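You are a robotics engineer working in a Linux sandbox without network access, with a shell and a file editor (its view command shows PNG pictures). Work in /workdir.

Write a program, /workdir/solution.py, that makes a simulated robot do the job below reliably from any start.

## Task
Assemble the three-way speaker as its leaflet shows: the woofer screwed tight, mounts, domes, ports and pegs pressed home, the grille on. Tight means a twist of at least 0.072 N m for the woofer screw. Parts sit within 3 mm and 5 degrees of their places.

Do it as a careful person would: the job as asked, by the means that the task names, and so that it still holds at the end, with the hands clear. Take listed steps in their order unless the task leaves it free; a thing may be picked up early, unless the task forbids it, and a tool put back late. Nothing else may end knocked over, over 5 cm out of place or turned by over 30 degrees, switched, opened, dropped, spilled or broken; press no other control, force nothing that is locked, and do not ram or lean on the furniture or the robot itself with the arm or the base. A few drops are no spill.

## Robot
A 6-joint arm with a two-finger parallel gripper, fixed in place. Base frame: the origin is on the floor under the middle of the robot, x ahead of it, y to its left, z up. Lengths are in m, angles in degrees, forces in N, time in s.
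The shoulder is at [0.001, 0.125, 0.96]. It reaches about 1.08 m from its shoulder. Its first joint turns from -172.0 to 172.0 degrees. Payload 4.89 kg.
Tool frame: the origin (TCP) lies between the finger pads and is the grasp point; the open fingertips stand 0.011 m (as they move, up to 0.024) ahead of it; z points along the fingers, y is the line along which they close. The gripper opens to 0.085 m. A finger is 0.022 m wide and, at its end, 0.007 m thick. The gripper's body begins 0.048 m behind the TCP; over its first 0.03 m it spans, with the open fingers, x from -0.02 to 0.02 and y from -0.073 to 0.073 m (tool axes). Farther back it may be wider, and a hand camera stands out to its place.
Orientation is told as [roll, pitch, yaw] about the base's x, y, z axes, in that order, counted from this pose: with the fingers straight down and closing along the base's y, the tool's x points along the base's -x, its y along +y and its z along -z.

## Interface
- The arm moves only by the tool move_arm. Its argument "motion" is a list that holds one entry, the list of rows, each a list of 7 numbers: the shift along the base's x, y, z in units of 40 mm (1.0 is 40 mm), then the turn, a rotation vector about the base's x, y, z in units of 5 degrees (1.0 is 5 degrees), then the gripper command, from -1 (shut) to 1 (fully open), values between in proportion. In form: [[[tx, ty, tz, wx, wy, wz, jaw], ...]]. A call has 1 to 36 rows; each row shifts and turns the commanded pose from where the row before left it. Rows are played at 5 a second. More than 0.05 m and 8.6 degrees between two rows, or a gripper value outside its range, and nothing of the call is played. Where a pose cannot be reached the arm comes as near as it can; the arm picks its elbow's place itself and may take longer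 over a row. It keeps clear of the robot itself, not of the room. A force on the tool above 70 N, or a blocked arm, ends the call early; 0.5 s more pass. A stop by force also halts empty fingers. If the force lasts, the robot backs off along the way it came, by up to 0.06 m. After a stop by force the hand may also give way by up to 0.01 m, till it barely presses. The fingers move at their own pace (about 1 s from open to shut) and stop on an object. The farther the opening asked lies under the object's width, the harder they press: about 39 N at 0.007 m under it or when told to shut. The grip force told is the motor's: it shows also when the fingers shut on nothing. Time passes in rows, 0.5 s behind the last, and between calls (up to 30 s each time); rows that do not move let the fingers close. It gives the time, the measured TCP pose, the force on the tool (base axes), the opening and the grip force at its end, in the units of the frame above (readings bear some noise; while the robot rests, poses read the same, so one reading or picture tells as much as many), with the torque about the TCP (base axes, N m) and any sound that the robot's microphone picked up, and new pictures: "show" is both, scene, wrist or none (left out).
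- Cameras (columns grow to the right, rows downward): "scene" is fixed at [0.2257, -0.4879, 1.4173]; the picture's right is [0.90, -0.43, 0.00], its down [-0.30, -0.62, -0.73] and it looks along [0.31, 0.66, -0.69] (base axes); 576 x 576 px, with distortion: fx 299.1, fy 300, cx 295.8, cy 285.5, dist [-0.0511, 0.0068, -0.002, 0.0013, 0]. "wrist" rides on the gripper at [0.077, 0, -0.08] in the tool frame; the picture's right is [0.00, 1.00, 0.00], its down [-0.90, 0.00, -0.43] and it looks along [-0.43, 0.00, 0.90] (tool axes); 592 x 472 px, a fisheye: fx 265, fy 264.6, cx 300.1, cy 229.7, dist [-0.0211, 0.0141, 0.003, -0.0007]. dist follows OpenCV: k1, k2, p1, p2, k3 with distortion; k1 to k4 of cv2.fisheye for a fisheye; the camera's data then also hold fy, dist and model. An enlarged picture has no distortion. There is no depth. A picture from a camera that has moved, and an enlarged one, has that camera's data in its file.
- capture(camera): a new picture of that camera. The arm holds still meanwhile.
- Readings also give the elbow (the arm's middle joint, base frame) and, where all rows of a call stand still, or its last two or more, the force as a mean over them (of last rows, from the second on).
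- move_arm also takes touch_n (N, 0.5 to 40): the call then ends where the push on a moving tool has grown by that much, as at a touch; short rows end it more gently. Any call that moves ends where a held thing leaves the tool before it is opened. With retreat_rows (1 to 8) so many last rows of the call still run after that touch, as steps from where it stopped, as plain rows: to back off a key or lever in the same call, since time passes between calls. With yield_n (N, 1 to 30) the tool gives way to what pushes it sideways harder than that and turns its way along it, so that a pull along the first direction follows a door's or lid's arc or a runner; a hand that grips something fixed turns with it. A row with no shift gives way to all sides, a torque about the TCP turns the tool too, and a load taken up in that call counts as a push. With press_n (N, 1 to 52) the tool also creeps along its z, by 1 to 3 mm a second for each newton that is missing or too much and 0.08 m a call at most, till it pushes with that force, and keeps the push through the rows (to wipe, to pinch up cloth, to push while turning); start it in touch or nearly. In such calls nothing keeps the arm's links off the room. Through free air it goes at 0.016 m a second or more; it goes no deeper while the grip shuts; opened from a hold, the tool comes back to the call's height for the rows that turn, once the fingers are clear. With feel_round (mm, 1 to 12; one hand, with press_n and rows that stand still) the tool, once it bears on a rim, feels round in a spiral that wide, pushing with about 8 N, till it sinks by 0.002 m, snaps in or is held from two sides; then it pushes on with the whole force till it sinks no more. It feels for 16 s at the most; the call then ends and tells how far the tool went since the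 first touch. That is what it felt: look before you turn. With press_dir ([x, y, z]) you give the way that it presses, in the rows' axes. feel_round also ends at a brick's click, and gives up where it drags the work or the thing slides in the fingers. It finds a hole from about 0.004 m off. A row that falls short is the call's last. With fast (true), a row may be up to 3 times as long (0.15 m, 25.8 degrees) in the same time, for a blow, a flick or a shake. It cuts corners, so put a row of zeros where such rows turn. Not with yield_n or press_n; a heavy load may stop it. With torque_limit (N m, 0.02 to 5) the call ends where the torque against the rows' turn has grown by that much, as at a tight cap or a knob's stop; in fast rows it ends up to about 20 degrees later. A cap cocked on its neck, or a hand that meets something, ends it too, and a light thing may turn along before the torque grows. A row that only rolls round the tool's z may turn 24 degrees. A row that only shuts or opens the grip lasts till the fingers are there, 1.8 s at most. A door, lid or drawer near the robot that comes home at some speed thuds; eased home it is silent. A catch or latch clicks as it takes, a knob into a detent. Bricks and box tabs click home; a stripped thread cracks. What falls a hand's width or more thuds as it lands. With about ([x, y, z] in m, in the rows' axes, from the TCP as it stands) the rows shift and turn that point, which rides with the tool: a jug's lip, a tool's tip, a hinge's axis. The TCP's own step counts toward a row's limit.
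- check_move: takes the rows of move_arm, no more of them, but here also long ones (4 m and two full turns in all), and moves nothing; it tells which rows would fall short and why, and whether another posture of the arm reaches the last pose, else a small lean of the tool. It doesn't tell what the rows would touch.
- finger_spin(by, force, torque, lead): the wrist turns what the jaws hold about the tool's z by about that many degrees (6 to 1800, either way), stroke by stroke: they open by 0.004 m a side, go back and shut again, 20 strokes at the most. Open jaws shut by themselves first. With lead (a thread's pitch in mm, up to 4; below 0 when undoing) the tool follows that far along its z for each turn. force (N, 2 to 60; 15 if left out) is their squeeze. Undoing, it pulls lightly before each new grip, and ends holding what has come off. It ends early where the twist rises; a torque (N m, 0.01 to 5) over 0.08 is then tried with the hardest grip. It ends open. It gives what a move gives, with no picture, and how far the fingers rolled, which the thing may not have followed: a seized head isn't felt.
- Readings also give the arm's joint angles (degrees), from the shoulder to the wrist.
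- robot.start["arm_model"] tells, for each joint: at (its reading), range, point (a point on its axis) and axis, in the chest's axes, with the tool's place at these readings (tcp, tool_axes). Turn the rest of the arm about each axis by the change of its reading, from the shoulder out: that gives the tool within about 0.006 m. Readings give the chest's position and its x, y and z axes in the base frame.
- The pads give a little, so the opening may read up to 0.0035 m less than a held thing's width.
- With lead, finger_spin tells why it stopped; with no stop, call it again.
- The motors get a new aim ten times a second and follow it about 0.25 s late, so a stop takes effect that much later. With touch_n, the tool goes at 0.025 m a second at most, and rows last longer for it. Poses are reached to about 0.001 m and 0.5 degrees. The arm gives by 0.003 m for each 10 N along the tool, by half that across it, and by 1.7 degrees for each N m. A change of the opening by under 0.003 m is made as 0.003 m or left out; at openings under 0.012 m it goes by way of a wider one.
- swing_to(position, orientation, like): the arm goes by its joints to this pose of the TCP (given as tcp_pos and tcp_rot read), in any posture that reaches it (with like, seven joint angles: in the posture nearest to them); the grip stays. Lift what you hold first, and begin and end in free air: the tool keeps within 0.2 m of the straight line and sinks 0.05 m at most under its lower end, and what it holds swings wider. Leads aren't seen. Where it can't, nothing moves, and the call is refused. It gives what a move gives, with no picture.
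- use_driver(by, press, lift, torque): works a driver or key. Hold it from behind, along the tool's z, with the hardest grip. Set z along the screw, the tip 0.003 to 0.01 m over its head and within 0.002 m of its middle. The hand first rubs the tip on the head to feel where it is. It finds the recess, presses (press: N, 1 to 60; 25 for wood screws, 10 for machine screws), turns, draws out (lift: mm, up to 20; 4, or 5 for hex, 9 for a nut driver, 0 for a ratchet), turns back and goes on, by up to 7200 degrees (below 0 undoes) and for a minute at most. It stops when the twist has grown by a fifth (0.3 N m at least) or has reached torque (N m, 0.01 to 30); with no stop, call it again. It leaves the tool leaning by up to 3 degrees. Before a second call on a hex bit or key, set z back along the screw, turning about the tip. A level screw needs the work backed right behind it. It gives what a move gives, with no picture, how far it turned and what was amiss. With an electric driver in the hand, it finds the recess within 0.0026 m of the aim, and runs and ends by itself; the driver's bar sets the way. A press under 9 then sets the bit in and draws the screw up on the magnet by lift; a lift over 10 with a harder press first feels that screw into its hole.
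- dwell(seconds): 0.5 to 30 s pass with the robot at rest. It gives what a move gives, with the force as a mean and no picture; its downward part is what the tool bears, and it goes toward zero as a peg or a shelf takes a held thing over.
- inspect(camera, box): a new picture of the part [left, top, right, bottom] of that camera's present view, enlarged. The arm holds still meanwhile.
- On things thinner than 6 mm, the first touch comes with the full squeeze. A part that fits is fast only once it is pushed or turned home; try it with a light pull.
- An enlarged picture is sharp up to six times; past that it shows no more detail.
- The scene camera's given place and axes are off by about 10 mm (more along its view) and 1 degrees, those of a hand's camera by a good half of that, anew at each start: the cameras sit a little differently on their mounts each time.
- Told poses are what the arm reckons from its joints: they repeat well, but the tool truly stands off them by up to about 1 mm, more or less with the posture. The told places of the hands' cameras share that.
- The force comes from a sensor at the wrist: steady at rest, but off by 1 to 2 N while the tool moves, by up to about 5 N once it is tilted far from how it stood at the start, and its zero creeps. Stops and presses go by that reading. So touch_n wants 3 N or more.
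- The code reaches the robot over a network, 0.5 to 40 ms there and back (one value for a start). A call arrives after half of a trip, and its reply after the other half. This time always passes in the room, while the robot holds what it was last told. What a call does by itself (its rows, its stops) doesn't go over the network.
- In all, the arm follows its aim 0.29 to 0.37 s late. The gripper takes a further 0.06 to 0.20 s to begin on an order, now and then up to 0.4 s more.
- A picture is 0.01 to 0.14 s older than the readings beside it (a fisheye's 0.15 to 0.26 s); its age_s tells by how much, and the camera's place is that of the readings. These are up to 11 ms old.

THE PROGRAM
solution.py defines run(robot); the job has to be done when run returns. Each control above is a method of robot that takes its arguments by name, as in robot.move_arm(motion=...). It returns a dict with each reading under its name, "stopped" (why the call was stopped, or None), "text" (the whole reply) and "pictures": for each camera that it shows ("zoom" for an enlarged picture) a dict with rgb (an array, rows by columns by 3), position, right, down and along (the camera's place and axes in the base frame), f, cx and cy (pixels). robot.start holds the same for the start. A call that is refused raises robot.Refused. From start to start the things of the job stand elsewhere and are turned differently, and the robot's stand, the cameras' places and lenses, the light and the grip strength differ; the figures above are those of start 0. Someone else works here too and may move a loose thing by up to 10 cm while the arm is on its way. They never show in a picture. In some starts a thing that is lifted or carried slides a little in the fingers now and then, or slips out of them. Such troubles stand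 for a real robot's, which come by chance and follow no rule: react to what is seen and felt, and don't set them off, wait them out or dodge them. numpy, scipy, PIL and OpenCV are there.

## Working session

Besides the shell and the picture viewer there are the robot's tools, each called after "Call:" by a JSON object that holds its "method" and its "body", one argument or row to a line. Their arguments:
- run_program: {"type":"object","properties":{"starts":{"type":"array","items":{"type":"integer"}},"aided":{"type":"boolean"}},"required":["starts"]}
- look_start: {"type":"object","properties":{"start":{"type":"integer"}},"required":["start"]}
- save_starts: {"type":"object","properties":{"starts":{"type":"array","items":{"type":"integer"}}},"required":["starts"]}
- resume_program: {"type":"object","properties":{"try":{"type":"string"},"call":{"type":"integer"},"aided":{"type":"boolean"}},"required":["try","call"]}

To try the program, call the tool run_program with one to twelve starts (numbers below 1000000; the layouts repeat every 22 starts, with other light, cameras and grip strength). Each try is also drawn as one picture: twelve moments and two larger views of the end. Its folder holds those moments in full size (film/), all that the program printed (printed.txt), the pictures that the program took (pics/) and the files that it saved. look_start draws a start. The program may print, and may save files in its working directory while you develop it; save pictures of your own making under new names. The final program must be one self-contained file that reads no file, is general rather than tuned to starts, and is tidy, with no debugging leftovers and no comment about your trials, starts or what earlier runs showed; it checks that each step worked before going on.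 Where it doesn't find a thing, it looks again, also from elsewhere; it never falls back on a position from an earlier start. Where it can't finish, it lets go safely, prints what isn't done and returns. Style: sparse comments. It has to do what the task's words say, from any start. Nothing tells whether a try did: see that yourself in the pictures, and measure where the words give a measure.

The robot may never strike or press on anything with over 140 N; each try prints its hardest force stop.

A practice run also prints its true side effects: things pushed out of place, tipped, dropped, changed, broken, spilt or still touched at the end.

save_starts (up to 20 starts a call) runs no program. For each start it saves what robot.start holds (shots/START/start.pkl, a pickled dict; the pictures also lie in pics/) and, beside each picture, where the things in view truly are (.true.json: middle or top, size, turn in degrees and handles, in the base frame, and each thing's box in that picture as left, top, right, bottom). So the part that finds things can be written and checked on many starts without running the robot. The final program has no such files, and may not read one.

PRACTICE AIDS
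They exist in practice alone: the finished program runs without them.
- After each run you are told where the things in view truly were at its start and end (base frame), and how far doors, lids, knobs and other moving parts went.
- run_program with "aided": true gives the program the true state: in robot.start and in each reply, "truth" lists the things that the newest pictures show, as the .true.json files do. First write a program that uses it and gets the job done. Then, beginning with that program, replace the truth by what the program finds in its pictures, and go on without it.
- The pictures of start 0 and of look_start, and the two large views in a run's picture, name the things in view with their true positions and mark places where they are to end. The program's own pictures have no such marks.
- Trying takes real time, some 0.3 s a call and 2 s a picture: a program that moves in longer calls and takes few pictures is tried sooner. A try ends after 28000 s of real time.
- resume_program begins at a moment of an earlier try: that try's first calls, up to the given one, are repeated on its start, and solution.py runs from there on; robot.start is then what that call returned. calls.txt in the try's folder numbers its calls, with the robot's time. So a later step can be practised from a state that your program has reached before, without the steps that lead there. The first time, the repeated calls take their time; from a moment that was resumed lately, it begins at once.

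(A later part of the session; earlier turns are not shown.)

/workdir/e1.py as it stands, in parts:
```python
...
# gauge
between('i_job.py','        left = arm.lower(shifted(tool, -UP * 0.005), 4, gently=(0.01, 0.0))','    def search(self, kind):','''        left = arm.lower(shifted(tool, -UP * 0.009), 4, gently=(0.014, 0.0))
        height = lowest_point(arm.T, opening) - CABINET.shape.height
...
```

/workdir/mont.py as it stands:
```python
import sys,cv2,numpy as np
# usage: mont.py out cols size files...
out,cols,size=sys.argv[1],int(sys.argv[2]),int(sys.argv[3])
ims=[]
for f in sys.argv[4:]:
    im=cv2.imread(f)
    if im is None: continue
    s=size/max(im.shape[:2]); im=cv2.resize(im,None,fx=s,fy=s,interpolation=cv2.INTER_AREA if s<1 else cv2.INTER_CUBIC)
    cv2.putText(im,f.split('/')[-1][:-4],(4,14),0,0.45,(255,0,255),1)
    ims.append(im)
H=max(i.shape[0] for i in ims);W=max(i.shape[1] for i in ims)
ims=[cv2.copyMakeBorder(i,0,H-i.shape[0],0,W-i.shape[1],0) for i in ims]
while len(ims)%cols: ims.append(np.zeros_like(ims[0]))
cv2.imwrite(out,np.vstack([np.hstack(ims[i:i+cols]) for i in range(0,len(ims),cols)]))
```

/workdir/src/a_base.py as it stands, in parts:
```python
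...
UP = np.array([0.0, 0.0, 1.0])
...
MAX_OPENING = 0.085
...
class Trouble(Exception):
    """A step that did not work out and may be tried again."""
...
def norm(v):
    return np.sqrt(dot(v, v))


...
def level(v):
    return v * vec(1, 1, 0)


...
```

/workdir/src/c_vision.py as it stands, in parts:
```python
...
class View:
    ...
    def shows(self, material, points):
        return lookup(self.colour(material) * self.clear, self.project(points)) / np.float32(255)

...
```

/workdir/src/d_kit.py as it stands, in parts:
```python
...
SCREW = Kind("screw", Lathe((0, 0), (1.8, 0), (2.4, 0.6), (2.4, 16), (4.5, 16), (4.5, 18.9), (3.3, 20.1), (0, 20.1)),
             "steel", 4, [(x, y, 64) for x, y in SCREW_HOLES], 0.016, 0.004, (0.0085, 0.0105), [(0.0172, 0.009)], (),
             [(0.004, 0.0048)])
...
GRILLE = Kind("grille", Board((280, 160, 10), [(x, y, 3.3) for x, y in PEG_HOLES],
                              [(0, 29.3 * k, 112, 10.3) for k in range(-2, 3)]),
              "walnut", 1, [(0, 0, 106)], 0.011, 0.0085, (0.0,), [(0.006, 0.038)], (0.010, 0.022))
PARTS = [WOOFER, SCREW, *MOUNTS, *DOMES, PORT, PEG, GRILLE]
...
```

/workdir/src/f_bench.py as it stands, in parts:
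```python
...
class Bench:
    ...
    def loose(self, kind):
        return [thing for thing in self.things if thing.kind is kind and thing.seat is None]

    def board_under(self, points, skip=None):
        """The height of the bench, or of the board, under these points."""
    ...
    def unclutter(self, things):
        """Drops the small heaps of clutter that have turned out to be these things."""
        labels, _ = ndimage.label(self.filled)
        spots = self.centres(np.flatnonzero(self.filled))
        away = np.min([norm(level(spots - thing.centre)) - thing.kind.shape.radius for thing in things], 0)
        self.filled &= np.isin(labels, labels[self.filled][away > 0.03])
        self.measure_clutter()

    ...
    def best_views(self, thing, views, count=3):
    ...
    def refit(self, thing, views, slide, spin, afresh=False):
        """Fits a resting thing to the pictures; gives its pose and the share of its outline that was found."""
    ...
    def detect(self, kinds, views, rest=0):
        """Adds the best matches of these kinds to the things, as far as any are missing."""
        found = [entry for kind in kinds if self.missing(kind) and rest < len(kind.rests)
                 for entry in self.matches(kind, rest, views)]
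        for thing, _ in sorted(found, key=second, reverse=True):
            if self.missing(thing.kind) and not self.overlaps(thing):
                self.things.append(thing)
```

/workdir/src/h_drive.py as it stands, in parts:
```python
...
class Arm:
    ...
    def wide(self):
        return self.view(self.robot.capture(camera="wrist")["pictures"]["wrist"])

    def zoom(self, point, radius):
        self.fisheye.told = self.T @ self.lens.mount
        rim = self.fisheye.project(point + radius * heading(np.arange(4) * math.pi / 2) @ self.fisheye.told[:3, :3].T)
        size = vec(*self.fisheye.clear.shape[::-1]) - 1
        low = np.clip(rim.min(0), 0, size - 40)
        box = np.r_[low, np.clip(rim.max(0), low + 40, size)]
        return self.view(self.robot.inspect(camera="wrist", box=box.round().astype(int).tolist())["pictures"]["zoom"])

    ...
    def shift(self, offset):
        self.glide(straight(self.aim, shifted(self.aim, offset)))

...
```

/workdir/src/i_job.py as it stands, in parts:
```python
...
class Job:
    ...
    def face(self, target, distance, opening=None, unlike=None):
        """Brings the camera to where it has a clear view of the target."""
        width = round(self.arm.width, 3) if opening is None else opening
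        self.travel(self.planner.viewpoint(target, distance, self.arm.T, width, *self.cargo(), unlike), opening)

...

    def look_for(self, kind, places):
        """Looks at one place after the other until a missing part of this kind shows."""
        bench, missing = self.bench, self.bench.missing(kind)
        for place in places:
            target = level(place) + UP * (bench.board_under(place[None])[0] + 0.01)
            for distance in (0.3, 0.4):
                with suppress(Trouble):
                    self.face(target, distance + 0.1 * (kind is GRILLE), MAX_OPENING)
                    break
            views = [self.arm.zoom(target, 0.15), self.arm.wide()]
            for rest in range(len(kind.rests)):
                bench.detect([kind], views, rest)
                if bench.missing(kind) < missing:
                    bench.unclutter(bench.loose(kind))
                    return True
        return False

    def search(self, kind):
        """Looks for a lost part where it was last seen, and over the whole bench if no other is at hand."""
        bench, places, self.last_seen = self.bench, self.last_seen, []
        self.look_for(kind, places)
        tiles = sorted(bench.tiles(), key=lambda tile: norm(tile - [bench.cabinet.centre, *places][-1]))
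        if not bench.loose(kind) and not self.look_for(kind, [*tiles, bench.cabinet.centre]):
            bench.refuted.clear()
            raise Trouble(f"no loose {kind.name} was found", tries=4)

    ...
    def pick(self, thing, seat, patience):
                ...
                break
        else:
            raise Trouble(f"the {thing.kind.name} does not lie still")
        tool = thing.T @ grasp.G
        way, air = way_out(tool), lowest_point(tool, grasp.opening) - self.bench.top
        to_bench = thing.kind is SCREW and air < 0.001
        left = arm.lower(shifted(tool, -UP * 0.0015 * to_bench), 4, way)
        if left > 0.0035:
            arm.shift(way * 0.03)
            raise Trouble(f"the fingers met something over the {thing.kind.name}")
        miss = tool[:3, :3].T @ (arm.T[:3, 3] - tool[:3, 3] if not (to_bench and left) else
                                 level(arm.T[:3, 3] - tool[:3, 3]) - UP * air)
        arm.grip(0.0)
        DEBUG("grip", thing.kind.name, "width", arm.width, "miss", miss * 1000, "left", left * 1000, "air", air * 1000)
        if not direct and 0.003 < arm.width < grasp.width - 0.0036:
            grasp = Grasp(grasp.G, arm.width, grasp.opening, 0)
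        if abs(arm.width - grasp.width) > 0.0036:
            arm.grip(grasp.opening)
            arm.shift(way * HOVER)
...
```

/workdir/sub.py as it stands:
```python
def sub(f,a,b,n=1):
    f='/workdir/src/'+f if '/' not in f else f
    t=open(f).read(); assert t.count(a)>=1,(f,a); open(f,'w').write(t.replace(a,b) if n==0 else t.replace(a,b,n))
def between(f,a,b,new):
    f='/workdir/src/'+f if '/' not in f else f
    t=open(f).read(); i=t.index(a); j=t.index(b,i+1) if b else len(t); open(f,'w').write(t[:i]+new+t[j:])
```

```bash
cd /workdir; ./tr 037_start50 screw | cut -c1-140 | head -70; ./tr 037_start25 | head -30;  ./tr 037_start30 screw | head -30
```

```text
==  screw 4 set in
 250.1 plan screw direct False cost 0.45/3.13 grasp 0.25 w 9/20 lean 0>0 r 0.69>0.61 z 722.6
 256.2 #27 examine screw q 0.35 d [-0.8 -0.26 0. ] rot [-0. 0. -0.65]
 258.8 move {'touch_n': 4} | stopped in row 4: touch | F [0.0, 0.1, 1.7] err [-0.03 0.42 31.18]
 260.1 TROUBLE the fingers met something over the screw
 260.1 plan screw direct False cost 0.76/3.29 grasp 0.25 w 9/20 lean 0>0 r 0.69>0.61 z 722.6
 262.7 #28 examine screw q 0.39 d [-0.26 0.38 0. ] rot [-0. -0. -0.63]
 265.4 move {'touch_n': 4} | stopped in row 4: touch | F [-0.1, 0.3, 1.2] err [0.11 -0.24 30.9 ]
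 266.7 TROUBLE the fingers met something over the screw
 266.7 plan screw direct False cost 0.87/3.56 grasp 0.55 w 9/20 lean 0>0 r 0.69>0.61 z 722.6
 273.8 #29 examine screw q 0.5 d [0.58 0.69 0. ] rot [-0. 0. 0.29]
 276.5 move {'touch_n': 4} | stopped in row 4: touch | F [-0.5, 0.1, 1.5] err [0.46 0.16 30.77]
 277.7 TROUBLE the fingers met something over the screw
 277.7 plan screw direct False cost 1.06/3.66 grasp 0.55 w 9/20 lean 0>0 r 0.69>0.61 z 722.6
 280.5 #30 examine screw q 0.5 d [-0.21 0.11 0. ] rot [-0. -0. -0.04]
 283.1 move {'touch_n': 4} | stopped in row 4: touch | F [-0.2, -0.1, 1.5] err [0.37 -0.06 30.77]
 284.4 TROUBLE the fingers met something over the screw
 284.4 plan screw direct False cost 1.47/3.65 grasp 1.10 w 9/20 lean 15>15 r 0.69>0.61 z 722.6
 291.7 #31 examine screw q 0.44 d [-0.67 -0.56 0. ] rot [0. 0. 2.1]
 294.3 move {'touch_n': 4} | stopped in row 4: touch | F [0.4, -0.5, 1.3] err [0.62 -0.17 28.33]
 295.6 TROUBLE the fingers met something over the screw
 295.6 plan screw direct False cost 1.30/3.56 grasp 0.25 w 9/20 lean 0>0 r 0.69>0.61 z 722.6
 298.7 #32 examine screw q 0.36 d [0.47 -0.53 0. ] rot [0. -0. -1.24]
 301.3 move {'touch_n': 4} | stopped in row 4: touch | F [-0.1, -0.1, 1.0] err [-0.03 -0.09 30.9 ]
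 302.6 TROUBLE the fingers met something over the screw
 302.6 plan screw direct False cost 1.20/3.57 grasp 1.10 w 9/20 lean 15>15 r 0.69>0.61 z 722.6
 305.8 #33 examine screw q 0.49 d [-0.08 -0.34 0. ] rot [-0. 0. -0.12]
 308.4 move {'touch_n': 4} | stopped in row 4: touch | F [-0.1, 0.6, 2.2] err [0.36 0.41 28.14]
 309.7 TROUBLE the fingers met something over the screw
 309.7 plan screw direct False cost 1.37/3.78 grasp 1.10 w 9/20 lean 30>30 r 0.69>0.61 z 722.6
 312.9 #34 examine screw q 0.55 d [-0.02 -0.16 0. ] rot [0. 0. 0.01]
 315.5 move {'touch_n': 4} | stopped in row 4: touch | F [0.1, 1.0, 3.0] err [-0.12 -0.04 30.41]
 316.8 TROUBLE the fingers met something over the screw
 316.8 plan screw direct False cost 0.97/3.39 grasp 0.90 w 5/16 lean 0>0 r 0.69>0.61 z 722.6
 324.3 #35 examine screw q 0.4 d [0.07 0.4 0. ] rot [0. -0. -0.05]
 326.9 move {'touch_n': 4} | stopped in row 4: touch | F [0.0, -0.5, 1.3] err [0.16 -0.22 30.74]
 328.2 TROUBLE the fingers met something over the screw
 328.2 plan screw direct False cost 0.96/3.39 grasp 0.80 w 21/32 lean 0>0 r 0.69>0.61 z 722.6
 336.2 #36 examine screw q 0.38 d [1.75 0.12 0. ] rot [-0. -0. 2.3]
 338.9 move {'touch_n': 4} | stopped in row 4: touch | F [0.4, -0.2, -0.2] err [0.05 -0.2 29.58]
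 340.1 TROUBLE the fingers met something over the screw
 340.1 plan screw direct False cost 0.82/3.32 grasp 0.80 w 21/32 lean 0>0 r 0.69>0.61 z 722.6
 345.0 #37 examine screw q 0.39 d [-0.02 -0.06 0. ] rot [0. -0. 0.19]
 349.5 move {'touch_n': 4} | stopped in row 10: touch | F [0.1, 0.3, 0.8] err [-0.76 0.05 0.68]
 351.0 grip screw width 0.0201 miss [-0.75 0.11 0.76] left 0.6837 air 0.7632
 360.8 move {'touch_n': 4} | stopped in row 9: touch | F [0.1, 0.2, 0.8] err [-0.17 -0.18 2.11]
 363.6 plan screw direct True cost 2.35/2.77 grasp 1.10 w 9/20 lean 67>15 r 0.61>0.79 z 791.7
 370.0 #38 examine screw q 0.4 d [1.14 1.08 0. ] rot [0. -0. -0.97]
 375.9 grip screw width 0.0088 miss [0.02 0.47 0.09] left 0 air 1.233
 383.9 #39 regauge screw q 0.77 d [0.05 -0.24 -0.26] rot [-0.15 -0.57 0.01]
 387.2 insert screw depth 7.127 of 7.5 off [0.08 0.1 0.37] [-0.2, 0.0, 1.1]
 389.8 #42 sight screw q 0.81 d [0.13 -0.12 0.2 ] rot [0.51 0. 0. ] rise 4.7 astray 0.19 tilt [0.33 -0.39]
==  screw 3 set in
 265.0 plan screw direct False cost 0.32/5.02 grasp 0.25 w 9/20 lean 0>0 r 0.79>0.83 z 721.2
 269.6 #21 examine screw q 0.34 d [1.92 -0.32 0. ] rot [-0. 0. -2.78]
 275.6 grip screw width 0 miss [-0.08 -0.17 0.24] left 0 air 0.1981
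 278.9 TROUBLE the screw was not gripped
 278.9 plan screw direct False cost 0.87/5.11 grasp 0.55 w 9/20 lean 0>0 r 0.80>0.83 z 721.2
 286.0 #22 examine screw q 0 d [0. 0. 0.] rot [0. 0. 0.]
 286.0 TROUBLE the screw is not where it was
 290.1 plan screw direct False cost 1.10/5.10 grasp 0.55 w 9/20 lean 0>0 r 0.81>0.85 z 721.2
 296.1 #23 examine screw q 0.41 d [-0.08 0.25 0. ] rot [-0. 0. 6.52]
 302.0 grip screw width 0.009 miss [-0.46 0.45 0.03] left 0 air 0.1981
 312.1 plan screw direct True cost 0.96/4.50 grasp 0.85 w 9/20 lean 15>67 r 0.85>0.91 z 793.2
 314.1 #24 examine screw q 0.51 d [0.01 0.23 0. ] rot [0. -0. 0.41]
 318.5 move {'touch_n': 4} | stopped in row 10: touch | F [0.1, -1.0, 0.6] err [-0.33 -0.11 1.7 ]
 320.0 grip screw width 0.009 miss [0.17 -0.26 -0.22] left 1.698 air -0.1744
 326.9 #25 regauge screw q 0.75 d [-0.29 0.03 0.01] rot [0. 0.5 0.01]
 326.9 #26 regauge screw q 0.72 d [-0.32 -0.19 -0.04] rot [-1.21 0.63 -0.01]
 326.9 #27 regauge screw q 0.69 d [-0.33 -0.49 -0.11] rot [-3.17 0.76 -0.03]
 330.0 move {'touch_n': 6} | stopped in row 9: touch | F [0.6, -2.2, -0.2] err [0.28 0.07 5.29]
 330.0 insert screw depth 0.211 of 5.5 off [0.28 0.07 5.29] [0.6, -2.2, -0.2]
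 333.6 felt 6.911 off [-1.02 -1.03 -1.41] 1.033 0
 336.1 #30 sight screw q 0.72 d [-0.05 0.14 0.58] rot [-0.02 0.23 0. ] rise 5.08 astray 0.15 tilt [-0.14 -0.18]
==  screw 4 set in
 264.7 plan screw direct False cost 2.50/5.11 grasp 2.03 w 21/32 lean 38>9 r 1.02>0.82 z 722.1
 272.6 #31 examine screw q 0.5 d [-0.77 0.15 0. ] rot [0. 0. -12.45]
 272.6 plan screw direct False cost 2.79/5.59 grasp 2.03 w 21/32 lean 38>9 r 1.02>0.82 z 722.1
 280.1 #32 examine screw q 0.42 d [1.07 -0.73 0. ] rot [0. -0. -2.14]
 286.3 grip screw width 0 miss [-0.61 -0.57 0.44] left 0 air 0.6718
 289.1 TROUBLE the screw was not gripped
 289.1 plan screw direct False cost 2.95/5.68 grasp 2.38 w 21/32 lean 36>8 r 1.02>0.82 z 722.1
 292.3 #33 examine screw q 0.06 d [3.75 0.35 0. ] rot [0. 0. 177.99]
 292.3 TROUBLE the screw is not where it was
 296.0 plan screw direct False cost 2.67/5.13 grasp 1.85 w 21/32 lean 37>8 r 1.03>0.82 z 722.1
 306.0 #34 examine screw q 0.47 d [-0.31 -0.13 0. ] rot [0. 0. -0.96]
 312.0 grip screw width 0.004 miss [0.43 0.18 0.28] left 0 air 0.5706
 318.4 move {'touch_n': 4} | stopped in row 7: touch | F [-0.3, 0.3, 1.7] err [0.21 0.25 5.29]
 321.0 plan screw direct True cost 1.93/3.73 grasp 1.10 w 9/20 lean 52>30 r 0.82>0.76 z 791.1
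 327.0 #35 examine screw q 0.34 d [4.7 9.78 0. ] rot [-0. -0. -4.77]
 327.0 plan screw direct True cost 1.80/3.61 grasp 1.10 w 9/20 lean 52>30 r 0.83>0.76 z 791.1
 328.9 #36 examine screw q 0.39 d [0.85 0.1 0. ] rot [0. 0. -1.62]
 334.5 grip screw width 0.0088 miss [0.28 0.07 0.67] left 0 air 1.575
 343.2 #37 regauge screw q 0.72 d [-0.46 -0.12 -0.02] rot [0.01 0.24 -0. ]
 343.2 #38 regauge screw q 0.71 d [-0.49 0.04 -0.09] rot [1.58 0.79 0. ]
 343.2 #39 regauge screw q 0.72 d [-0.51 0.07 -0.09] rot [1.75 0.79 -0. ]
 346.6 insert screw depth 7.332 of 7.5 off [0.14 -0.33 0.17] [-1.9, 2.1, 0.8]
 349.1 #42 sight screw q 0.9 d [0.03 -0.06 0.35] rot [1.01 0.99 0. ] rise 4.85 astray 0.09 tilt [1.41 -0.04]
```

```bash
cd /workdir; ls runs/037_start50/film; python3 mont.py v/m.jpg 3 480 runs/037_start50/f027.jpg runs/037_start50/f029.jpg runs/037_start50/f037.jpg runs/037_start25/f021.jpg runs/037_start25/f022.jpg runs/037_start30/f032.jpg
```

```text
00_0s.png
01_37s.png
02_107s.png
03_162s.png
04_236s.png
05_335s.png
06_422s.png
07_584s.png
08_805s.png
09_994s.png
10_1162s.png
11_1323s.png
```

View /workdir/v/m.jpg

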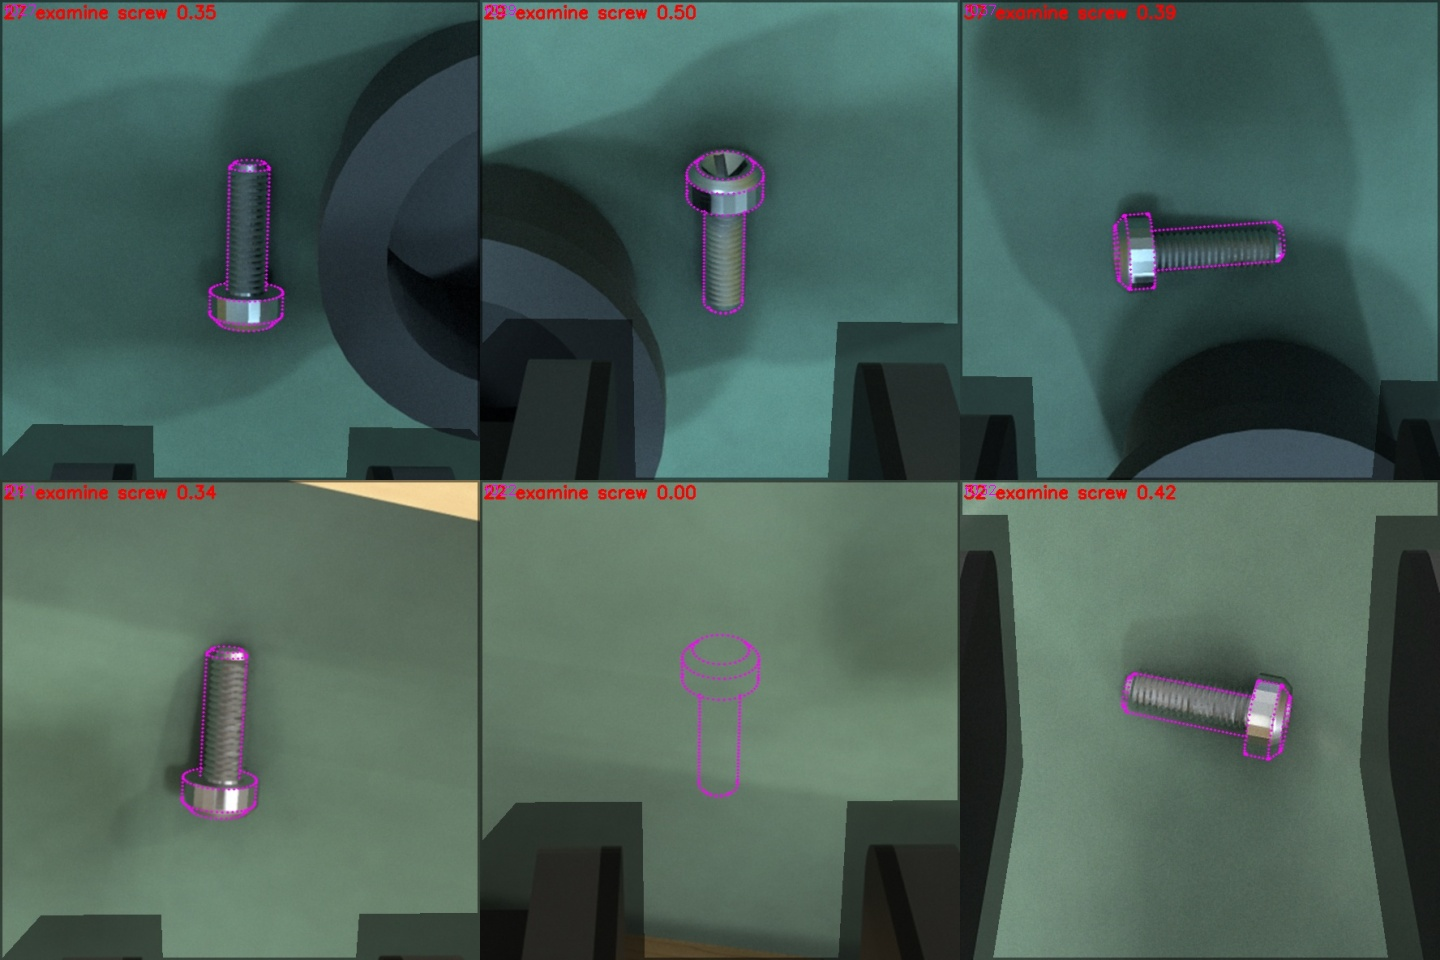

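```bash
cd /workdir; python3 - <<'E'
from sub import *
between('i_job.py','    def look_for(self','    def search(self','''    def look_over(self, place, distance):
        """Pictures of a patch of the bench."""
        target = level(place) + UP * (self.bench.board_under(place[None])[0] + 0.01)
        for distance in (distance, distance + 0.1):
            with suppress(Trouble):
                self.face(target, distance, MAX_OPENING)
                break
        return [self.arm.zoom(target, 0.15), self.arm.wide()]

    def look_for(self, kind, places):
        """Looks at one place after the other until a missing part of this kind shows."""
        bench, missing = self.bench, self.bench.missing(kind)
        for place in places if missing else ():
            views = self.look_over(place, 0.4 if kind is GRILLE else 0.3)
            for rest in range(len(kind.rests)):
                bench.detect([kind], views, rest)
                if bench.missing(kind) < missing:
                    bench.unclutter(bench.loose(kind))
                    return True
        return False

    def review(self, place):
        """Finds the loose parts round a place anew if they have been moved."""
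        bench, views = self.bench, self.look_over(place, 0.33)
        for thing in [thing for kind in PARTS for thing in bench.loose(kind)]:
            shown = bench.best_views(thing, views, 1)
            if shown and norm(thing.centre - place) < 0.14 + thing.kind.shape.radius:
                if bench.refit(thing, shown, 0.0015, 0.02)[1] < (0.18 if thing.kind is SCREW else 0.35):
                    DEBUG("review: gone", thing.kind.name, thing.centre)
                    bench.things.remove(thing)
        bench.detect(PARTS, views)

''')
sub('i_job.py','''            arm.shift(way * 0.03)
            raise Trouble(f"the fingers met''','''            arm.shift(way * 0.03)
            self.review(thing.centre)
            raise Trouble(f"the fingers met''')
E
./tr 037_start29 | grep -v "regauge" | head -40; ./tr 037_start32 | grep -v regauge | head -60; ./tr 037_start30 peg | head -30
```

```text
==  screw 2 tight
 481.4 #40 sight screw q 0.79 d [0.03 -0.27 0.24] rot [0.25 -0.21 0. ] rise 4.86 astray 0.53 tilt [-1.01 0.82]
 481.4 tighten: sweep 330 lean 0
 486.1 move {'touch_n': 4} | stopped in row 9: touch | F [0.1, 0.3, 0.6] err [0.23 -0.15 5.35]
 486.1 floor [0.23 -0.15 0.35] [0.1, 0.3, 0.6]
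 602.2 #42 sight screw q 0.76 d [-0.04 -0.13 -1.36] rot [-0.11 -0.51 0. ] rise 0.64 astray 0.15 tilt [-0.44 -0.29]
 602.2 TROUBLE the screw is not tight
 604.2 #44 sight screw q 0.74 d [0.03 -0.04 -0. ] rot [-0.08 -0.25 0. ] rise 0.64 astray 0.17 tilt [-0.67 -0.41]
 604.2 tighten: sweep 330 lean 0
 608.5 move {'touch_n': 4} | stopped in row 7: touch | F [0.2, 1.3, 0.7] err [0.06 0.35 5.14]
 608.5 floor [0.06 0.35 0.14] [0.2, 1.3, 0.7]
 629.6 #46 sight screw q 0.75 d [-0.1 -0.01 0.62] rot [-0.35 -0.35 -0. ] rise 0.62 astray 0.13 tilt [-0.5 0. ]
==  midrange dome home
 933.2 plan midrange dome direct True cost 0.28/0.62 grasp 0.25 w 56/67 lean 0>0 r 0.77>0.76 z 778.0
 938.1 #67 examine midrange dome q 0 d [0. 0. 0.] rot [0. 0. 0.]
 938.1 TROUBLE the midrange dome is not where it was
 941.5 plan midrange dome direct True cost 0.22/1.12 grasp 0.08 w 56/67 lean 15>15 r 0.82>0.76 z 787.0
 947.5 #68 examine midrange dome q 0.57 d [-0.91 0.83 0. ] rot [0. 0. 0.]
 953.8 grip midrange dome width 0.0551 miss [0.19 -0.46 -0.65] left 0 air 24.2
 962.5 insert midrange dome depth 14.55 of 14 off [-0.02 -0.04 -0.55] [0.2, 0.8, -2.0]
 964.7 #72 sight midrange dome q 0.88 d [0.04 0.05 -0.28] rot [0.09 0.05 0. ] rise 1.72 astray 0.06 tilt [0.1 -0.02]
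 972.0 push snap 0.0393 [-7.7, -1.9, 35.0]
 972.8 move {} | stopped in row 3: the held thing left the tool | F [0.4, 1.1, -0.1] err [-1.3 -0.6 -19.1]
==  tweeter mount home
 840.2 plan tweeter mount direct True cost 0.50/0.98 grasp 0.40 w 44/55 lean 0>0 r 0.70>0.88 z 774.6
 845.6 #57 examine tweeter mount q 0.91 d [-0.03 -0.11 0. ] rot [0. 0. 0.]
 851.5 grip tweeter mount width 0 miss [0.07 0.08 -0.13] left 0 air 26.28
 854.5 TROUBLE the tweeter mount was not gripped
 854.5 plan tweeter mount direct True cost 0.33/1.28 grasp 0.08 w 44/55 lean 15>15 r 0.70>0.88 z 783.6
 860.7 #58 examine tweeter mount q 0.02 d [2.55 2.96 0. ] rot [0. 0. 0.]
 860.7 TROUBLE the tweeter mount is not where it was
 864.9 plan tweeter mount direct True cost 0.48/1.46 grasp 0.38 w 44/55 lean 15>15 r 0.61>0.88 z 783.6
 870.3 #59 examine tweeter mount q 0.95 d [-0.51 -0.11 0. ] rot [0. 0. -0.]
 876.4 grip tweeter mount width 0.0435 miss [0.17 0.18 0.31] left 0 air 20.3
 885.1 insert tweeter mount depth 12.59 of 12 off [0.1 -0.25 -0.59] [-0.6, 0.8, 1.5]
 887.5 #63 sight tweeter mount q 0.91 d [-0.43 0.05 -2.19] rot [-0.31 -0.58 -0. ] rise -0.18 astray 0.53 tilt [-0.64 -0.14]
 894.7 push snap 0.0292 [-2.4, -0.6, 36.0]
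 895.6 move {} | stopped in row 3: the held thing left the tool | F [-0.1, 0.2, 0.5] err [-0.1 -0.08 -20.63]
==  peg 2 home
1079.7 plan peg direct True cost 2.08/2.60 grasp 1.10 w 14/25 lean 53>37 r 0.61>0.89 z 788.4
1087.1 #97 examine peg q 0.9 d [0.22 0.44 0. ] rot [-0. -0. -0.06]
1092.6 grip peg width 0.0139 miss [-0.28 -0.27 -0.1 ] left 0 air 3.036
1093.7 move {} | stopped in row 4: the held thing left the tool | F [0.9, -2.7, -3.7] err [0.12 -0.45 -0.11]
1093.7 TROUBLE stopped in row 4: the held thing left the tool
1098.9 plan peg direct True cost 2.47/2.79 grasp 1.10 w 14/25 lean 68>22 r 0.61>0.89 z 788.4
1104.3 #98 examine peg q 0.81 d [0.59 0.19 0. ] rot [-0. 0. -0.11]
1109.8 grip peg width 0.0136 miss [-0.14 0.47 0.12] left 0 air 2.248
1111.0 move {} | stopped in row 4: the held thing left the tool | F [1.8, -3.3, -4.1] err [-0.33 0.28 -0.12]
1111.0 TROUBLE stopped in row 4: the held thing left the tool
1116.4 plan peg direct True cost 1.99/2.85 grasp 1.40 w 14/25 lean 38>52 r 0.68>0.89 z 788.4
1123.5 #99 examine peg q 0.87 d [-0.08 0.27 0. ] rot [-0. 0. -0.06]
1129.2 grip peg width 0.0139 miss [0.15 0.03 0.17] left 0 air 3.14
1130.4 move {} | stopped in row 4: the held thing left the tool | F [-0.4, 1.1, 3.6] err [0.12 -0.09 0.14]
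1130.4 TROUBLE stopped in row 4: the held thing left the tool
1136.7 plan peg direct True cost 1.63/2.97 grasp 0.80 w 14/25 lean 23>67 r 0.61>0.89 z 788.4
1146.5 #100 examine peg q 0.91 d [-0.03 -0.3 0. ] rot [-0. 0. -0.24]
1152.0 grip peg width 0.0136 miss [0.39 0.13 -0.01] left 0 air 1.541
1162.3 move {'touch_n': 6} | stopped in row 12: touch | F [-0.5, 1.5, 0.9] err [-0.33 0.29 6.36]
1162.3 insert peg depth 4.635 of 7 off [-0.33 0.29 2.36] [-0.5, 1.5, 0.9]
1164.8 move {'touch_n': 12} | stopped in row 10: touch | F [-0.5, 0.7, 0.9] err [-0.3 -0.3 12.5]
1164.8 driven 6.135 [-0.5, 0.7, 0.9] None
1167.2 #104 sight peg q 0.79 d [-0.14 0.02 1.7 ] rot [0.08 -0.43 0. ] rise 3.7 astray 0.05 tilt [-0.27 -0.34]
1179.6 push snap 0.006 [-6.1, -4.3, 35.3]
1183.8 peg after snap
1183.8 #107 sight peg q 0.88 d [0.18 0.19 -0.26] rot [-0.9 0.33 -0. ] rise -0.26 astray 0.06 tilt [-0.61 0.56]
==  peg 2 home
1095.6 #105 examine peg q 0.85 d [0.04 -1.55 0. ] rot [0.15 -0.77 0.51]
1095.6 plan peg direct True cost 1.79/2.64 grasp 0.80 w 14/25 lean 32>52 r 0.85>0.85 z 787.6
1101.1 #106 examine peg q 0.77 d [-0.09 0.52 -0.78] rot [0.09 -0.46 -0.15]
1107.0 grip peg width 0.0135 miss [-0.09 0.09 0.58] left 0 air 11.46
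1113.8 #107 regauge peg q 0.81 d [0.37 0.04 0.54] rot [-0.12 0.58 -0. ]
1116.8 move {'touch_n': 6} | stopped in row 9: touch | F [-3.4, 4.9, -0.7] err [0.29 -0.45 8.64]
1116.8 insert peg depth 2.358 of 7 off [0.29 -0.45 4.64] [-3.4, 4.9, -0.7]
1134.0 felt 6.458 off [-1.11 0.95 0.54] 2.951 0.005
1138.1 #109 regauge peg q 0.69 d [-0.16 0.57 0.91] rot [-0.03 -0.14 0. ]
1138.1 #110 regauge peg q 0.82 d [0.08 -0.24 1.55] rot [-2.08 -0.72 -0. ]
1141.3 move {'touch_n': 6} | stopped in row 9: touch | F [-2.3, 4.5, -2.3] err [-0.24 0.17 8.02]
1141.3 insert peg depth 2.98 of 7 off [-0.24 0.17 4.02] [-2.3, 4.5, -2.3]
1158.5 felt 6.68 off [-2.34 3.37 0.32] 2.809 0.005
1162.6 #112 regauge peg q 0.51 d [-0.46 1.7 0.84] rot [-0.08 -0.02 0. ]
1162.6 #113 regauge peg q 0.68 d [-0.01 -0.12 0.93] rot [-6.23 -1.68 -0.04]
1162.6 #114 regauge peg q 0.71 d [0.19 -0.82 3.63] rot [-5.92 -1.49 -0.06]
1162.6 TROUBLE the peg slid in the fingers
1164.7 #117 regauge peg q 0.72 d [0.12 -0.14 0.94] rot [-0.24 -0.25 0.01]
1164.7 #118 regauge peg q 0.71 d [0.13 -0.12 0.9 ] rot [-0.58 -0.36 -0. ]
1164.7 #119 regauge peg q 0.79 d [0.45 -1.31 3.51] rot [0.36 0.03 0. ]
1167.8 move {'touch_n': 6} | stopped in row 9: touch | F [-3.6, 5.1, -2.5] err [0.54 -0.32 7.78]
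1167.8 insert peg depth 3.221 of 7 off [0.54 -0.32 3.78] [-3.6, 5.1, -2.5]
1170.3 move {'touch_n': 12} | stopped in row 10: touch | F [-3.6, 5.5, -0.9] err [-0.1 -0.1 12. ]
1170.3 driven 5.221 [-3.6, 5.5, -0.9] None
1172.8 #123 sight peg q 0.84 d [-0.25 -0.21 4.25] rot [0.52 0.12 -0. ] rise 6.25 astray 0.3 tilt [0.45 -0.29]
1185.6 push snap 0.0055 [-6.1, -3.9, 35.1]
1189.9 peg after snap
1189.9 #126 sight peg q 0.86 d [0.55 0.51 0.31] rot [-1.28 1.4 -0. ] rise 0.32 astray 0.15 tilt [0.58 1.61]
```

```bash
cd /workdir; awk '$1>486 && $1<630' runs/037_start29/log.txt | grep stroke | cut -c1-170 | sed 's/  */ /g'; grep -c . runs/037_start29/log.txt; for r in runs/037_* runs/036_*; do echo $r $(grep -c " stroke" $r/log.txt) $(grep -c "not tight" $r/log.txt); done
```

```text
 491.7 656 stroke 330 of 330 0.07 None 0.0089 clear 0.5 M [-0.27, 0.01, 0.01] F [1.9, -1.0, 0.0] None
 501.0 663 stroke 330 of 330 0.07 None 0.0089 clear 0.9 M [-0.14, -0.01, 0.0] F [0.3, 0.9, -0.3] None
 514.9 673 stroke 330 of 330 0.07 None 0.0089 clear 0.4 M [-0.02, -0.06, 0.0] F [0.2, 0.0, -1.9] None
 527.5 683 stroke 330 of 330 0.07 None 0.0089 clear 0.4 M [-0.11, -0.02, 0.0] F [-0.7, -0.1, 0.2] None
 539.3 692 stroke 330 of 330 0.07 None 0.0089 clear 0.2 M [-0.24, -0.02, 0.02] F [1.0, -1.2, 0.2] None
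 548.1 699 stroke 330 of 330 0.07 None 0.0089 clear 0.3 M [-0.12, -0.03, 0.02] F [1.6, -2.1, 0.5] None
 558.5 705 stroke 190 of 330 0.07 stopped in row 12: the torque grew by th 0.0089 clear 0.8 M [-0.09, 0.01, 0.0] F [-0.5, 0.5, 0.0] None
 567.0 712 stroke 8 of 36 0.08 stopped in row 4: the torque grew by the 0.0089 clear 0 M [-0.21, 0.06, -0.03] F [0.6, 1.2, 0.1] None
 569.9 714 stroke 2 of 330 0.07 stopped in row 2: the torque grew by the 0.0089 clear 1.1 M [-0.15, 0.0, -0.06] F [0.4, 1.0, -0.1] None
 576.1 718 stroke 1 of 36 0.08 stopped in row 4: the torque grew by the 0.0089 clear 0.1 M [-0.13, -0.05, -0.03] F [0.0, 1.2, 0.5] None
 578.9 720 stroke 3 of 330 0.07 stopped in row 3: the torque grew by the 0.0089 clear 1 M [-0.15, 0.04, -0.08] F [0.4, 1.1, 0.2] None
 585.8 726 stroke 3 of 36 0.08 stopped in row 3: the torque grew by the 0.0089 clear 0.2 M [-0.03, 0.07, -0.06] F [0.2, 0.4, 0.4] None
 592.9 731 stroke 9 of 36 0.115 stopped in row 4: the torque grew by the 0.0089 clear 1 M [-0.13, 0.11, -0.03] F [1.0, 0.6, -0.2] None
 599.6 737 stroke 4 of 36 0.08 stopped in row 4: the torque grew by the 0 clear 3.5 M [-0.18, 0.0, 0.01] F [-0.5, 0.8, 4.7] None
 611.9 748 stroke 12 of 330 0.07 stopped in row 4: the torque grew by the 0.0089 clear 1.1 M [-0.21, 0.08, -0.07] F [-0.3, 1.0, -0.5] None
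 618.4 755 stroke 2 of 36 0.08 stopped in row 4: the torque grew by the 0.0089 clear 0.3 M [-0.15, -0.03, -0.08] F [-0.1, 0.5, 0.2] None
 623.6 759 stroke 13 of 36 0.115 stopped in row 5: the torque grew by the 0.0089 clear 0.4 M [-0.01, 0.11, -0.04] F [0.7, 0.2, 0.0] None
 627.4 761 stroke 10 of 36 0.08 stopped in row 5: the torque grew by the 0.0089 clear 0.5 M [-0.13, 0.02, -0.06] F [0.3, 1.3, 0.0] None
524
runs/037_start25 47 0
runs/037_start29 58 1
runs/037_start30 47 0
runs/037_start31 40 0
runs/037_start32 47 0
runs/037_start50 41 0
runs/036_start27 44 0
runs/036_start42 41 0
runs/036_start43 41 0
runs/036_start58 44 0
runs/036_start60 41 0
runs/036_start61 40 0
```

```bash
cd /workdir; cat build.py; cat src/a_base.py src/e_arm.py; python3 build.py final; awk 'length>120' solution.py | wc -l; python3 -m pyflakes solution.py 2>&1 | head; python3 build.py
```

```text
import glob,sys,re
text=''.join(open(f).read() for f in sorted(glob.glob('/workdir/src/[a-w]_*.py')))
if 'final' in sys.argv:
    text=''.join(l for l in text.splitlines(True) if not l.lstrip().startswith('DEBUG'))
    assert 'DEBUG' not in text
else:
    text=text.replace("\nUP = ","\nimport sys; sys.path.insert(0,'/workdir'); from dbg import DEBUG\nUP = ",1)
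    for a in sys.argv[1:]: text+=open(a).read()
open('/workdir/solution.py','w').write(text); compile(text,'solution.py','exec')
"""Assembles the three-way speaker: woofer, screws, mounts, domes, ports, pegs and grille, in that order."""
import math
from contextlib import suppress
from dataclasses import dataclass, field
from functools import cache, cached_property, lru_cache
from itertools import product
from operator import itemgetter

import cv2
import numpy as np
from scipy import ndimage
from scipy.cluster.vq import kmeans2
from scipy.optimize import least_squares
from scipy.spatial.transform import Rotation

UP = np.array([0.0, 0.0, 1.0])
FINGERS_DOWN = np.diag([-1.0, 1.0, -1.0])
MAX_OPENING = 0.085
DEGREE = math.pi / 180
second = itemgetter(1)
inverse = np.linalg.inv


class Trouble(Exception):
    """A step that did not work out and may be tried again."""

    def __init__(self, message, tries=1):
        super().__init__(message)
        self.tries = tries


# ---------------------------------------------------------------- geometry

def vec(*values):
    return np.array(values, float)


def dot(a, b):
    return np.einsum("...i,...i->...", a, b)


def norm(v):
    return np.sqrt(dot(v, v))


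def unit(v):
    return v / np.maximum(norm(v), 1e-12)[..., None]


def level(v):
    return v * vec(1, 1, 0)


def ramp(value, zero, one):
    return np.clip((value - zero) / (one - zero), 0, 1)


def turn(rotvec):
    return Rotation.from_rotvec(rotvec).as_matrix()


def rotvec_of(matrix):
    return Rotation.from_matrix(matrix).as_rotvec()


def heading(angle):
    return np.stack([np.cos(angle), np.sin(angle), np.zeros_like(angle)], -1)


def azimuth(v):
    return np.arctan2(v[..., 1], v[..., 0])


def wrap(angle, period=2 * math.pi):
    return (angle + period / 2) % period - period / 2


def angle_between(a, b):
    return np.arccos(np.clip(dot(unit(a), unit(b)), -1, 1))


def align(a, b):
    """The smallest rotation that takes direction a to direction b."""
    return turn(unit(np.cross(a, b)) * angle_between(a, b)[..., None])


def pose(rotation=np.eye(3), position=np.zeros(3)):
    T = np.zeros(np.broadcast_shapes(np.shape(rotation)[:-2], np.shape(position)[:-1]) + (4, 4))
    T[..., :3, :3], T[..., :3, 3], T[..., 3, 3] = rotation, position, 1
    return T


def spun(angle, position=np.zeros(3)):
    return pose(turn(np.multiply.outer(angle, UP)), position)


def apply(T, points):
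    """Points moved by one pose, or by each of many poses."""
    points = np.asarray(points, float)
    offset = T[..., None, :3, 3] if T.ndim > 2 and points.ndim > 1 else T[..., :3, 3]
    return points @ np.swapaxes(T[..., :3, :3], -1, -2) + offset


def shifted(T, offset):
    return pose(T[..., :3, :3], T[..., :3, 3] + offset)


def swivelled(T, rotation, pivot):
    return pose(rotation, pivot) @ shifted(T, -pivot)


def axes(z, x):
    """The rotation with this z axis and an x axis as near to the given one as can be."""
    z = unit(z)
    x = unit(x - z * dot(x, z)[..., None])
    return np.stack(np.broadcast_arrays(x, np.cross(z, x), z), -1)


def between(A, B, shares):
    rotation = turn(np.multiply.outer(shares, rotvec_of(B[:3, :3] @ A[:3, :3].T))) @ A[:3, :3]
    return pose(rotation, A[:3, 3] + np.multiply.outer(shares, B[:3, 3] - A[:3, 3]))


def gap(A, B):
    cosine = ((A[..., :3, :3] * B[..., :3, :3]).sum((-1, -2)) - 1) / 2
    return norm(B[..., :3, 3] - A[..., :3, 3]), np.arccos(np.clip(cosine, -1, 1))


def lookup(image, uv, border=0.0):
    """Bilinear samples of an image at pixel positions of any shape."""
    flat = np.clip(uv.reshape(-1, 2), -9, 9999).astype(np.float32)
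    count = len(flat)
    flat = np.concatenate([flat, np.zeros((256 - count % 256, 2), np.float32)]).reshape(-1, 256, 2)
    values = cv2.remap(image, flat, None, cv2.INTER_LINEAR, borderValue=(border,) * 4)
    return values.reshape(-1, *image.shape[2:])[:count].reshape(uv.shape[:-1] + image.shape[2:])


# ---------------------------------------------------------------- the robot's own shape

CAMERA_MOUNT = pose(axes(vec(-0.4305, 0, 0.9026), vec(0, 1, 0)), vec(0.077, 0, -0.08))
PAD_WIDTH = 0.022


def fingertip(opening):
    """How far the fingertips stand ahead of the TCP."""
    return np.interp(opening, [0, 0.012, 0.02, 0.04, 0.06, 0.085], [0.0241, 0.0244, 0.0242, 0.0225, 0.0189, 0.0111])


@cache
def hand_balls(opening):
    """Centres and radii, in the tool's frame, of balls that fill the fingers and the hand."""
    half, tip = opening * 500, fingertip(opening) * 1000
    pad = [(x, y, 0, 0) for x in (-11, -5.5, 0, 5.5, 11) for y in (0, 7.2)]
    pad += [(x, y, -z, 0) for x in (-11, 11) for y in (0, 7.2) for z in (5, 10, 16, 24)]
    pad += [(x, 3.6, -z, 3.6) for x in (-7.4, 0, 7.4) for z in (3.6, 9, 15, 22, 30)]
    carrier = [(x, y, -z, 0) for x in (-7, 0, 7) for y, z in ((12, 5.5), (13.7, 9), (13.7, 14), (13.7, 20), (13.7, 27))]
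    joint = [(x, y, -z, 8) for x in (-5.5, 5.5) for y, z in ((7, 33), (14.5, 42), (24, 50))]
    finger = np.array(pad + carrier + joint) + (0, half, tip, 0)
    links = [np.linspace((x, half + 7, tip - 46, 9), (x, 13, -78, 9), 3) for x in (-12, 12)]
    links.append(np.linspace((0, half + 24, tip - 54, 14), (0, max(54, 44 + half / 2.2), -82, 14), 3))
    side = np.vstack([finger, *links])
    palm = [(0, y, z, 23) for y in (-22, 0, 22) for z in (-68, -88)]
    body = [(0, 0, -z, 42) for z in (118, 145, 172, 200)] + [(79, 0, -96, 23), (52, 0, -106, 12), (-35, 0, -97, 25)]
    balls = np.vstack([side, side * (1, -1, 1, 1), palm, body]) / 1000
    return balls[:, :3], balls[:, 3]


def hide_hand(view, opening):
    tool = view.told @ inverse(view.lens.mount)
    points, radii = hand_balls(round(opening, 4))
    cube = np.array(list(product((-1, 1), repeat=3)))
    boxes = apply(tool, points)[:, None] + (0.85 * radii[:, None, None] + 0.0015) * cube @ tool[:3, :3].T
    in_pad = radii < 0.004
    for side in (1, -1):
        view.cover(view.clear, boxes[(radii == 0) & (points[:, 1] * side > 0)].reshape(-1, 3), 0)
        view.cover(view.clear, boxes[~in_pad & (radii < 0.015) & (points[:, 1] * side > 0)
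                                     & (points[:, 2] > -0.1)].reshape(-1, 3), 0)
    view.cover(view.clear, apply(tool, cube * (0.022, 0.075, 0.03) + (0, 0, -0.076)), 0)


class Kinematics:
    LIMITS = np.array([[-168, 168], [-93, 110], [14, 158], [-62, 268], [15, 165], [-171, 171]]) * DEGREE
    BALL_RADII = np.repeat([0.052, 0.05, 0.05, 0.052, 0.06], [2, 3, 3, 6, 1])

    def __init__(self, start):
        model = start["arm_model"]
        points, spindles = np.array(model["point"]), np.array(model["axis"])
        across = unit(spindles[1])
        self.base = points[0] + np.array(start["chest position"])
        self.upper = norm(np.cross(points[3] - points[1], across))
        self.fore = norm(np.cross(points[4] - points[3], across))
        self.offset = (points[5] - points[0]) @ across
        self.link = abs((points[6] - points[5]) @ spindles[5])
        self.hand = abs((np.array(model["tcp"]) - points[5]) @ spindles[6])
        self.refused = []

    def solve(self, T):
        """Joint angles for tool poses, and which of the poses can be reached."""
        x, z = T[..., :3, 0], T[..., :3, 2]
        wrist = T[..., :3, 3] - self.hand * z - self.base
        radius = np.maximum(norm(wrist[..., :2]), self.offset)
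        q1 = wrap(azimuth(wrist) - np.arcsin(self.offset / radius))
        out, across = heading(q1), heading(q1 + math.pi / 2)
        link = unit(np.cross(z, across))
        a, h = dot(wrist - self.link * link, out), (wrist - self.link * link)[..., 2]
        bend = np.clip((a * a + h * h - self.upper ** 2 - self.fore ** 2) / (2 * self.upper * self.fore), -1, 1)
        q3 = np.arccos(bend)
        q2 = np.arctan2(a, h) - np.arctan2(self.fore * np.sin(q3), self.upper + self.fore * bend)
        q4 = q2 + q3 + np.arctan2(link[..., 2], dot(link, out))
        q6 = np.arctan2(dot(np.cross(x, link), z), -dot(link, x))
        joints = np.stack([q1, q2, q3, q4, angle_between(z, across), q6], -1)
        within = ((joints > self.LIMITS[:, 0]) & (joints < self.LIMITS[:, 1])).all(-1)
        folded = joints[..., 4] > (142 + 18 * np.sin(q6 - 62 * DEGREE) ** 2) * DEGREE
        for posture in self.refused:
            within &= np.abs(joints - posture).max(-1) > 7 * DEGREE
        return joints, within & ~folded & (radius > 0.3)

    def chain(self, joints):
        q1, q2, q3, q4, q5, q6 = np.moveaxis(joints[..., None], -2, 0)
        out, across = heading(q1[..., 0]), heading(q1[..., 0] + math.pi / 2)
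        upper, fore, link = (out * np.sin(a) + UP * np.cos(a) for a in (q2, q2 + q3, q2 + q3 - q4 + math.pi / 2))
        z = np.cross(across, link) * np.sin(q5) + across * np.cos(q5)
        elbow = self.base + self.upper * upper
        inner = elbow + self.fore * fore
        middle = inner + self.offset * across
        outer = middle + self.link * link
        x = -link * np.cos(q6) - np.cross(z, link) * np.sin(q6)
        return pose(axes(z, x), outer + self.hand * z), (elbow, inner, middle, outer), (across, link, z)

    def forward(self, joints):
        return self.chain(joints)[0]

    def path(self, stops):
        """Tool poses, one for each row, that lead by the joints through these poses or as near as can be."""
        joints, path = self.solve(np.array(stops))[0], []
        joints[1:-1] = np.clip(joints[1:-1], *self.LIMITS.T)
        for a, b in zip(joints, joints[1:]):
            fine = self.forward(np.linspace(a, b, 25))
            shift, angle = gap(fine[:-1], fine[1:])
            effort = np.r_[0, np.cumsum(np.maximum(shift / 0.046, angle / (8 * DEGREE)))]
            if effort[-1] > 0.01:
                marks = np.linspace(0, effort[-1], math.ceil(effort[-1]) + 1)
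                shares = np.interp(marks, effort, np.linspace(0, 1, 25))
                path += list(self.forward(a + np.r_[shares[1:], 1][:, None] * (b - a)))
        return np.array(path + [stops[-1]])

    def balls(self, joints):
        """Centres of balls that fill the wrist and the forearm."""
        _, (elbow, inner, middle, outer), (across, link, z) = self.chain(joints)
        centres = [outer - 0.015 * z, outer + 0.03 * z, middle - 0.015 * link, middle + 0.02 * link,
                   middle + 0.055 * link, inner - 0.015 * across, inner + 0.03 * across, inner + 0.08 * across]
        return np.stack(centres + [inner + (elbow - inner) * k / 7 for k in range(1, 8)], -2)
7
python3.13: No module named pyflakes
```

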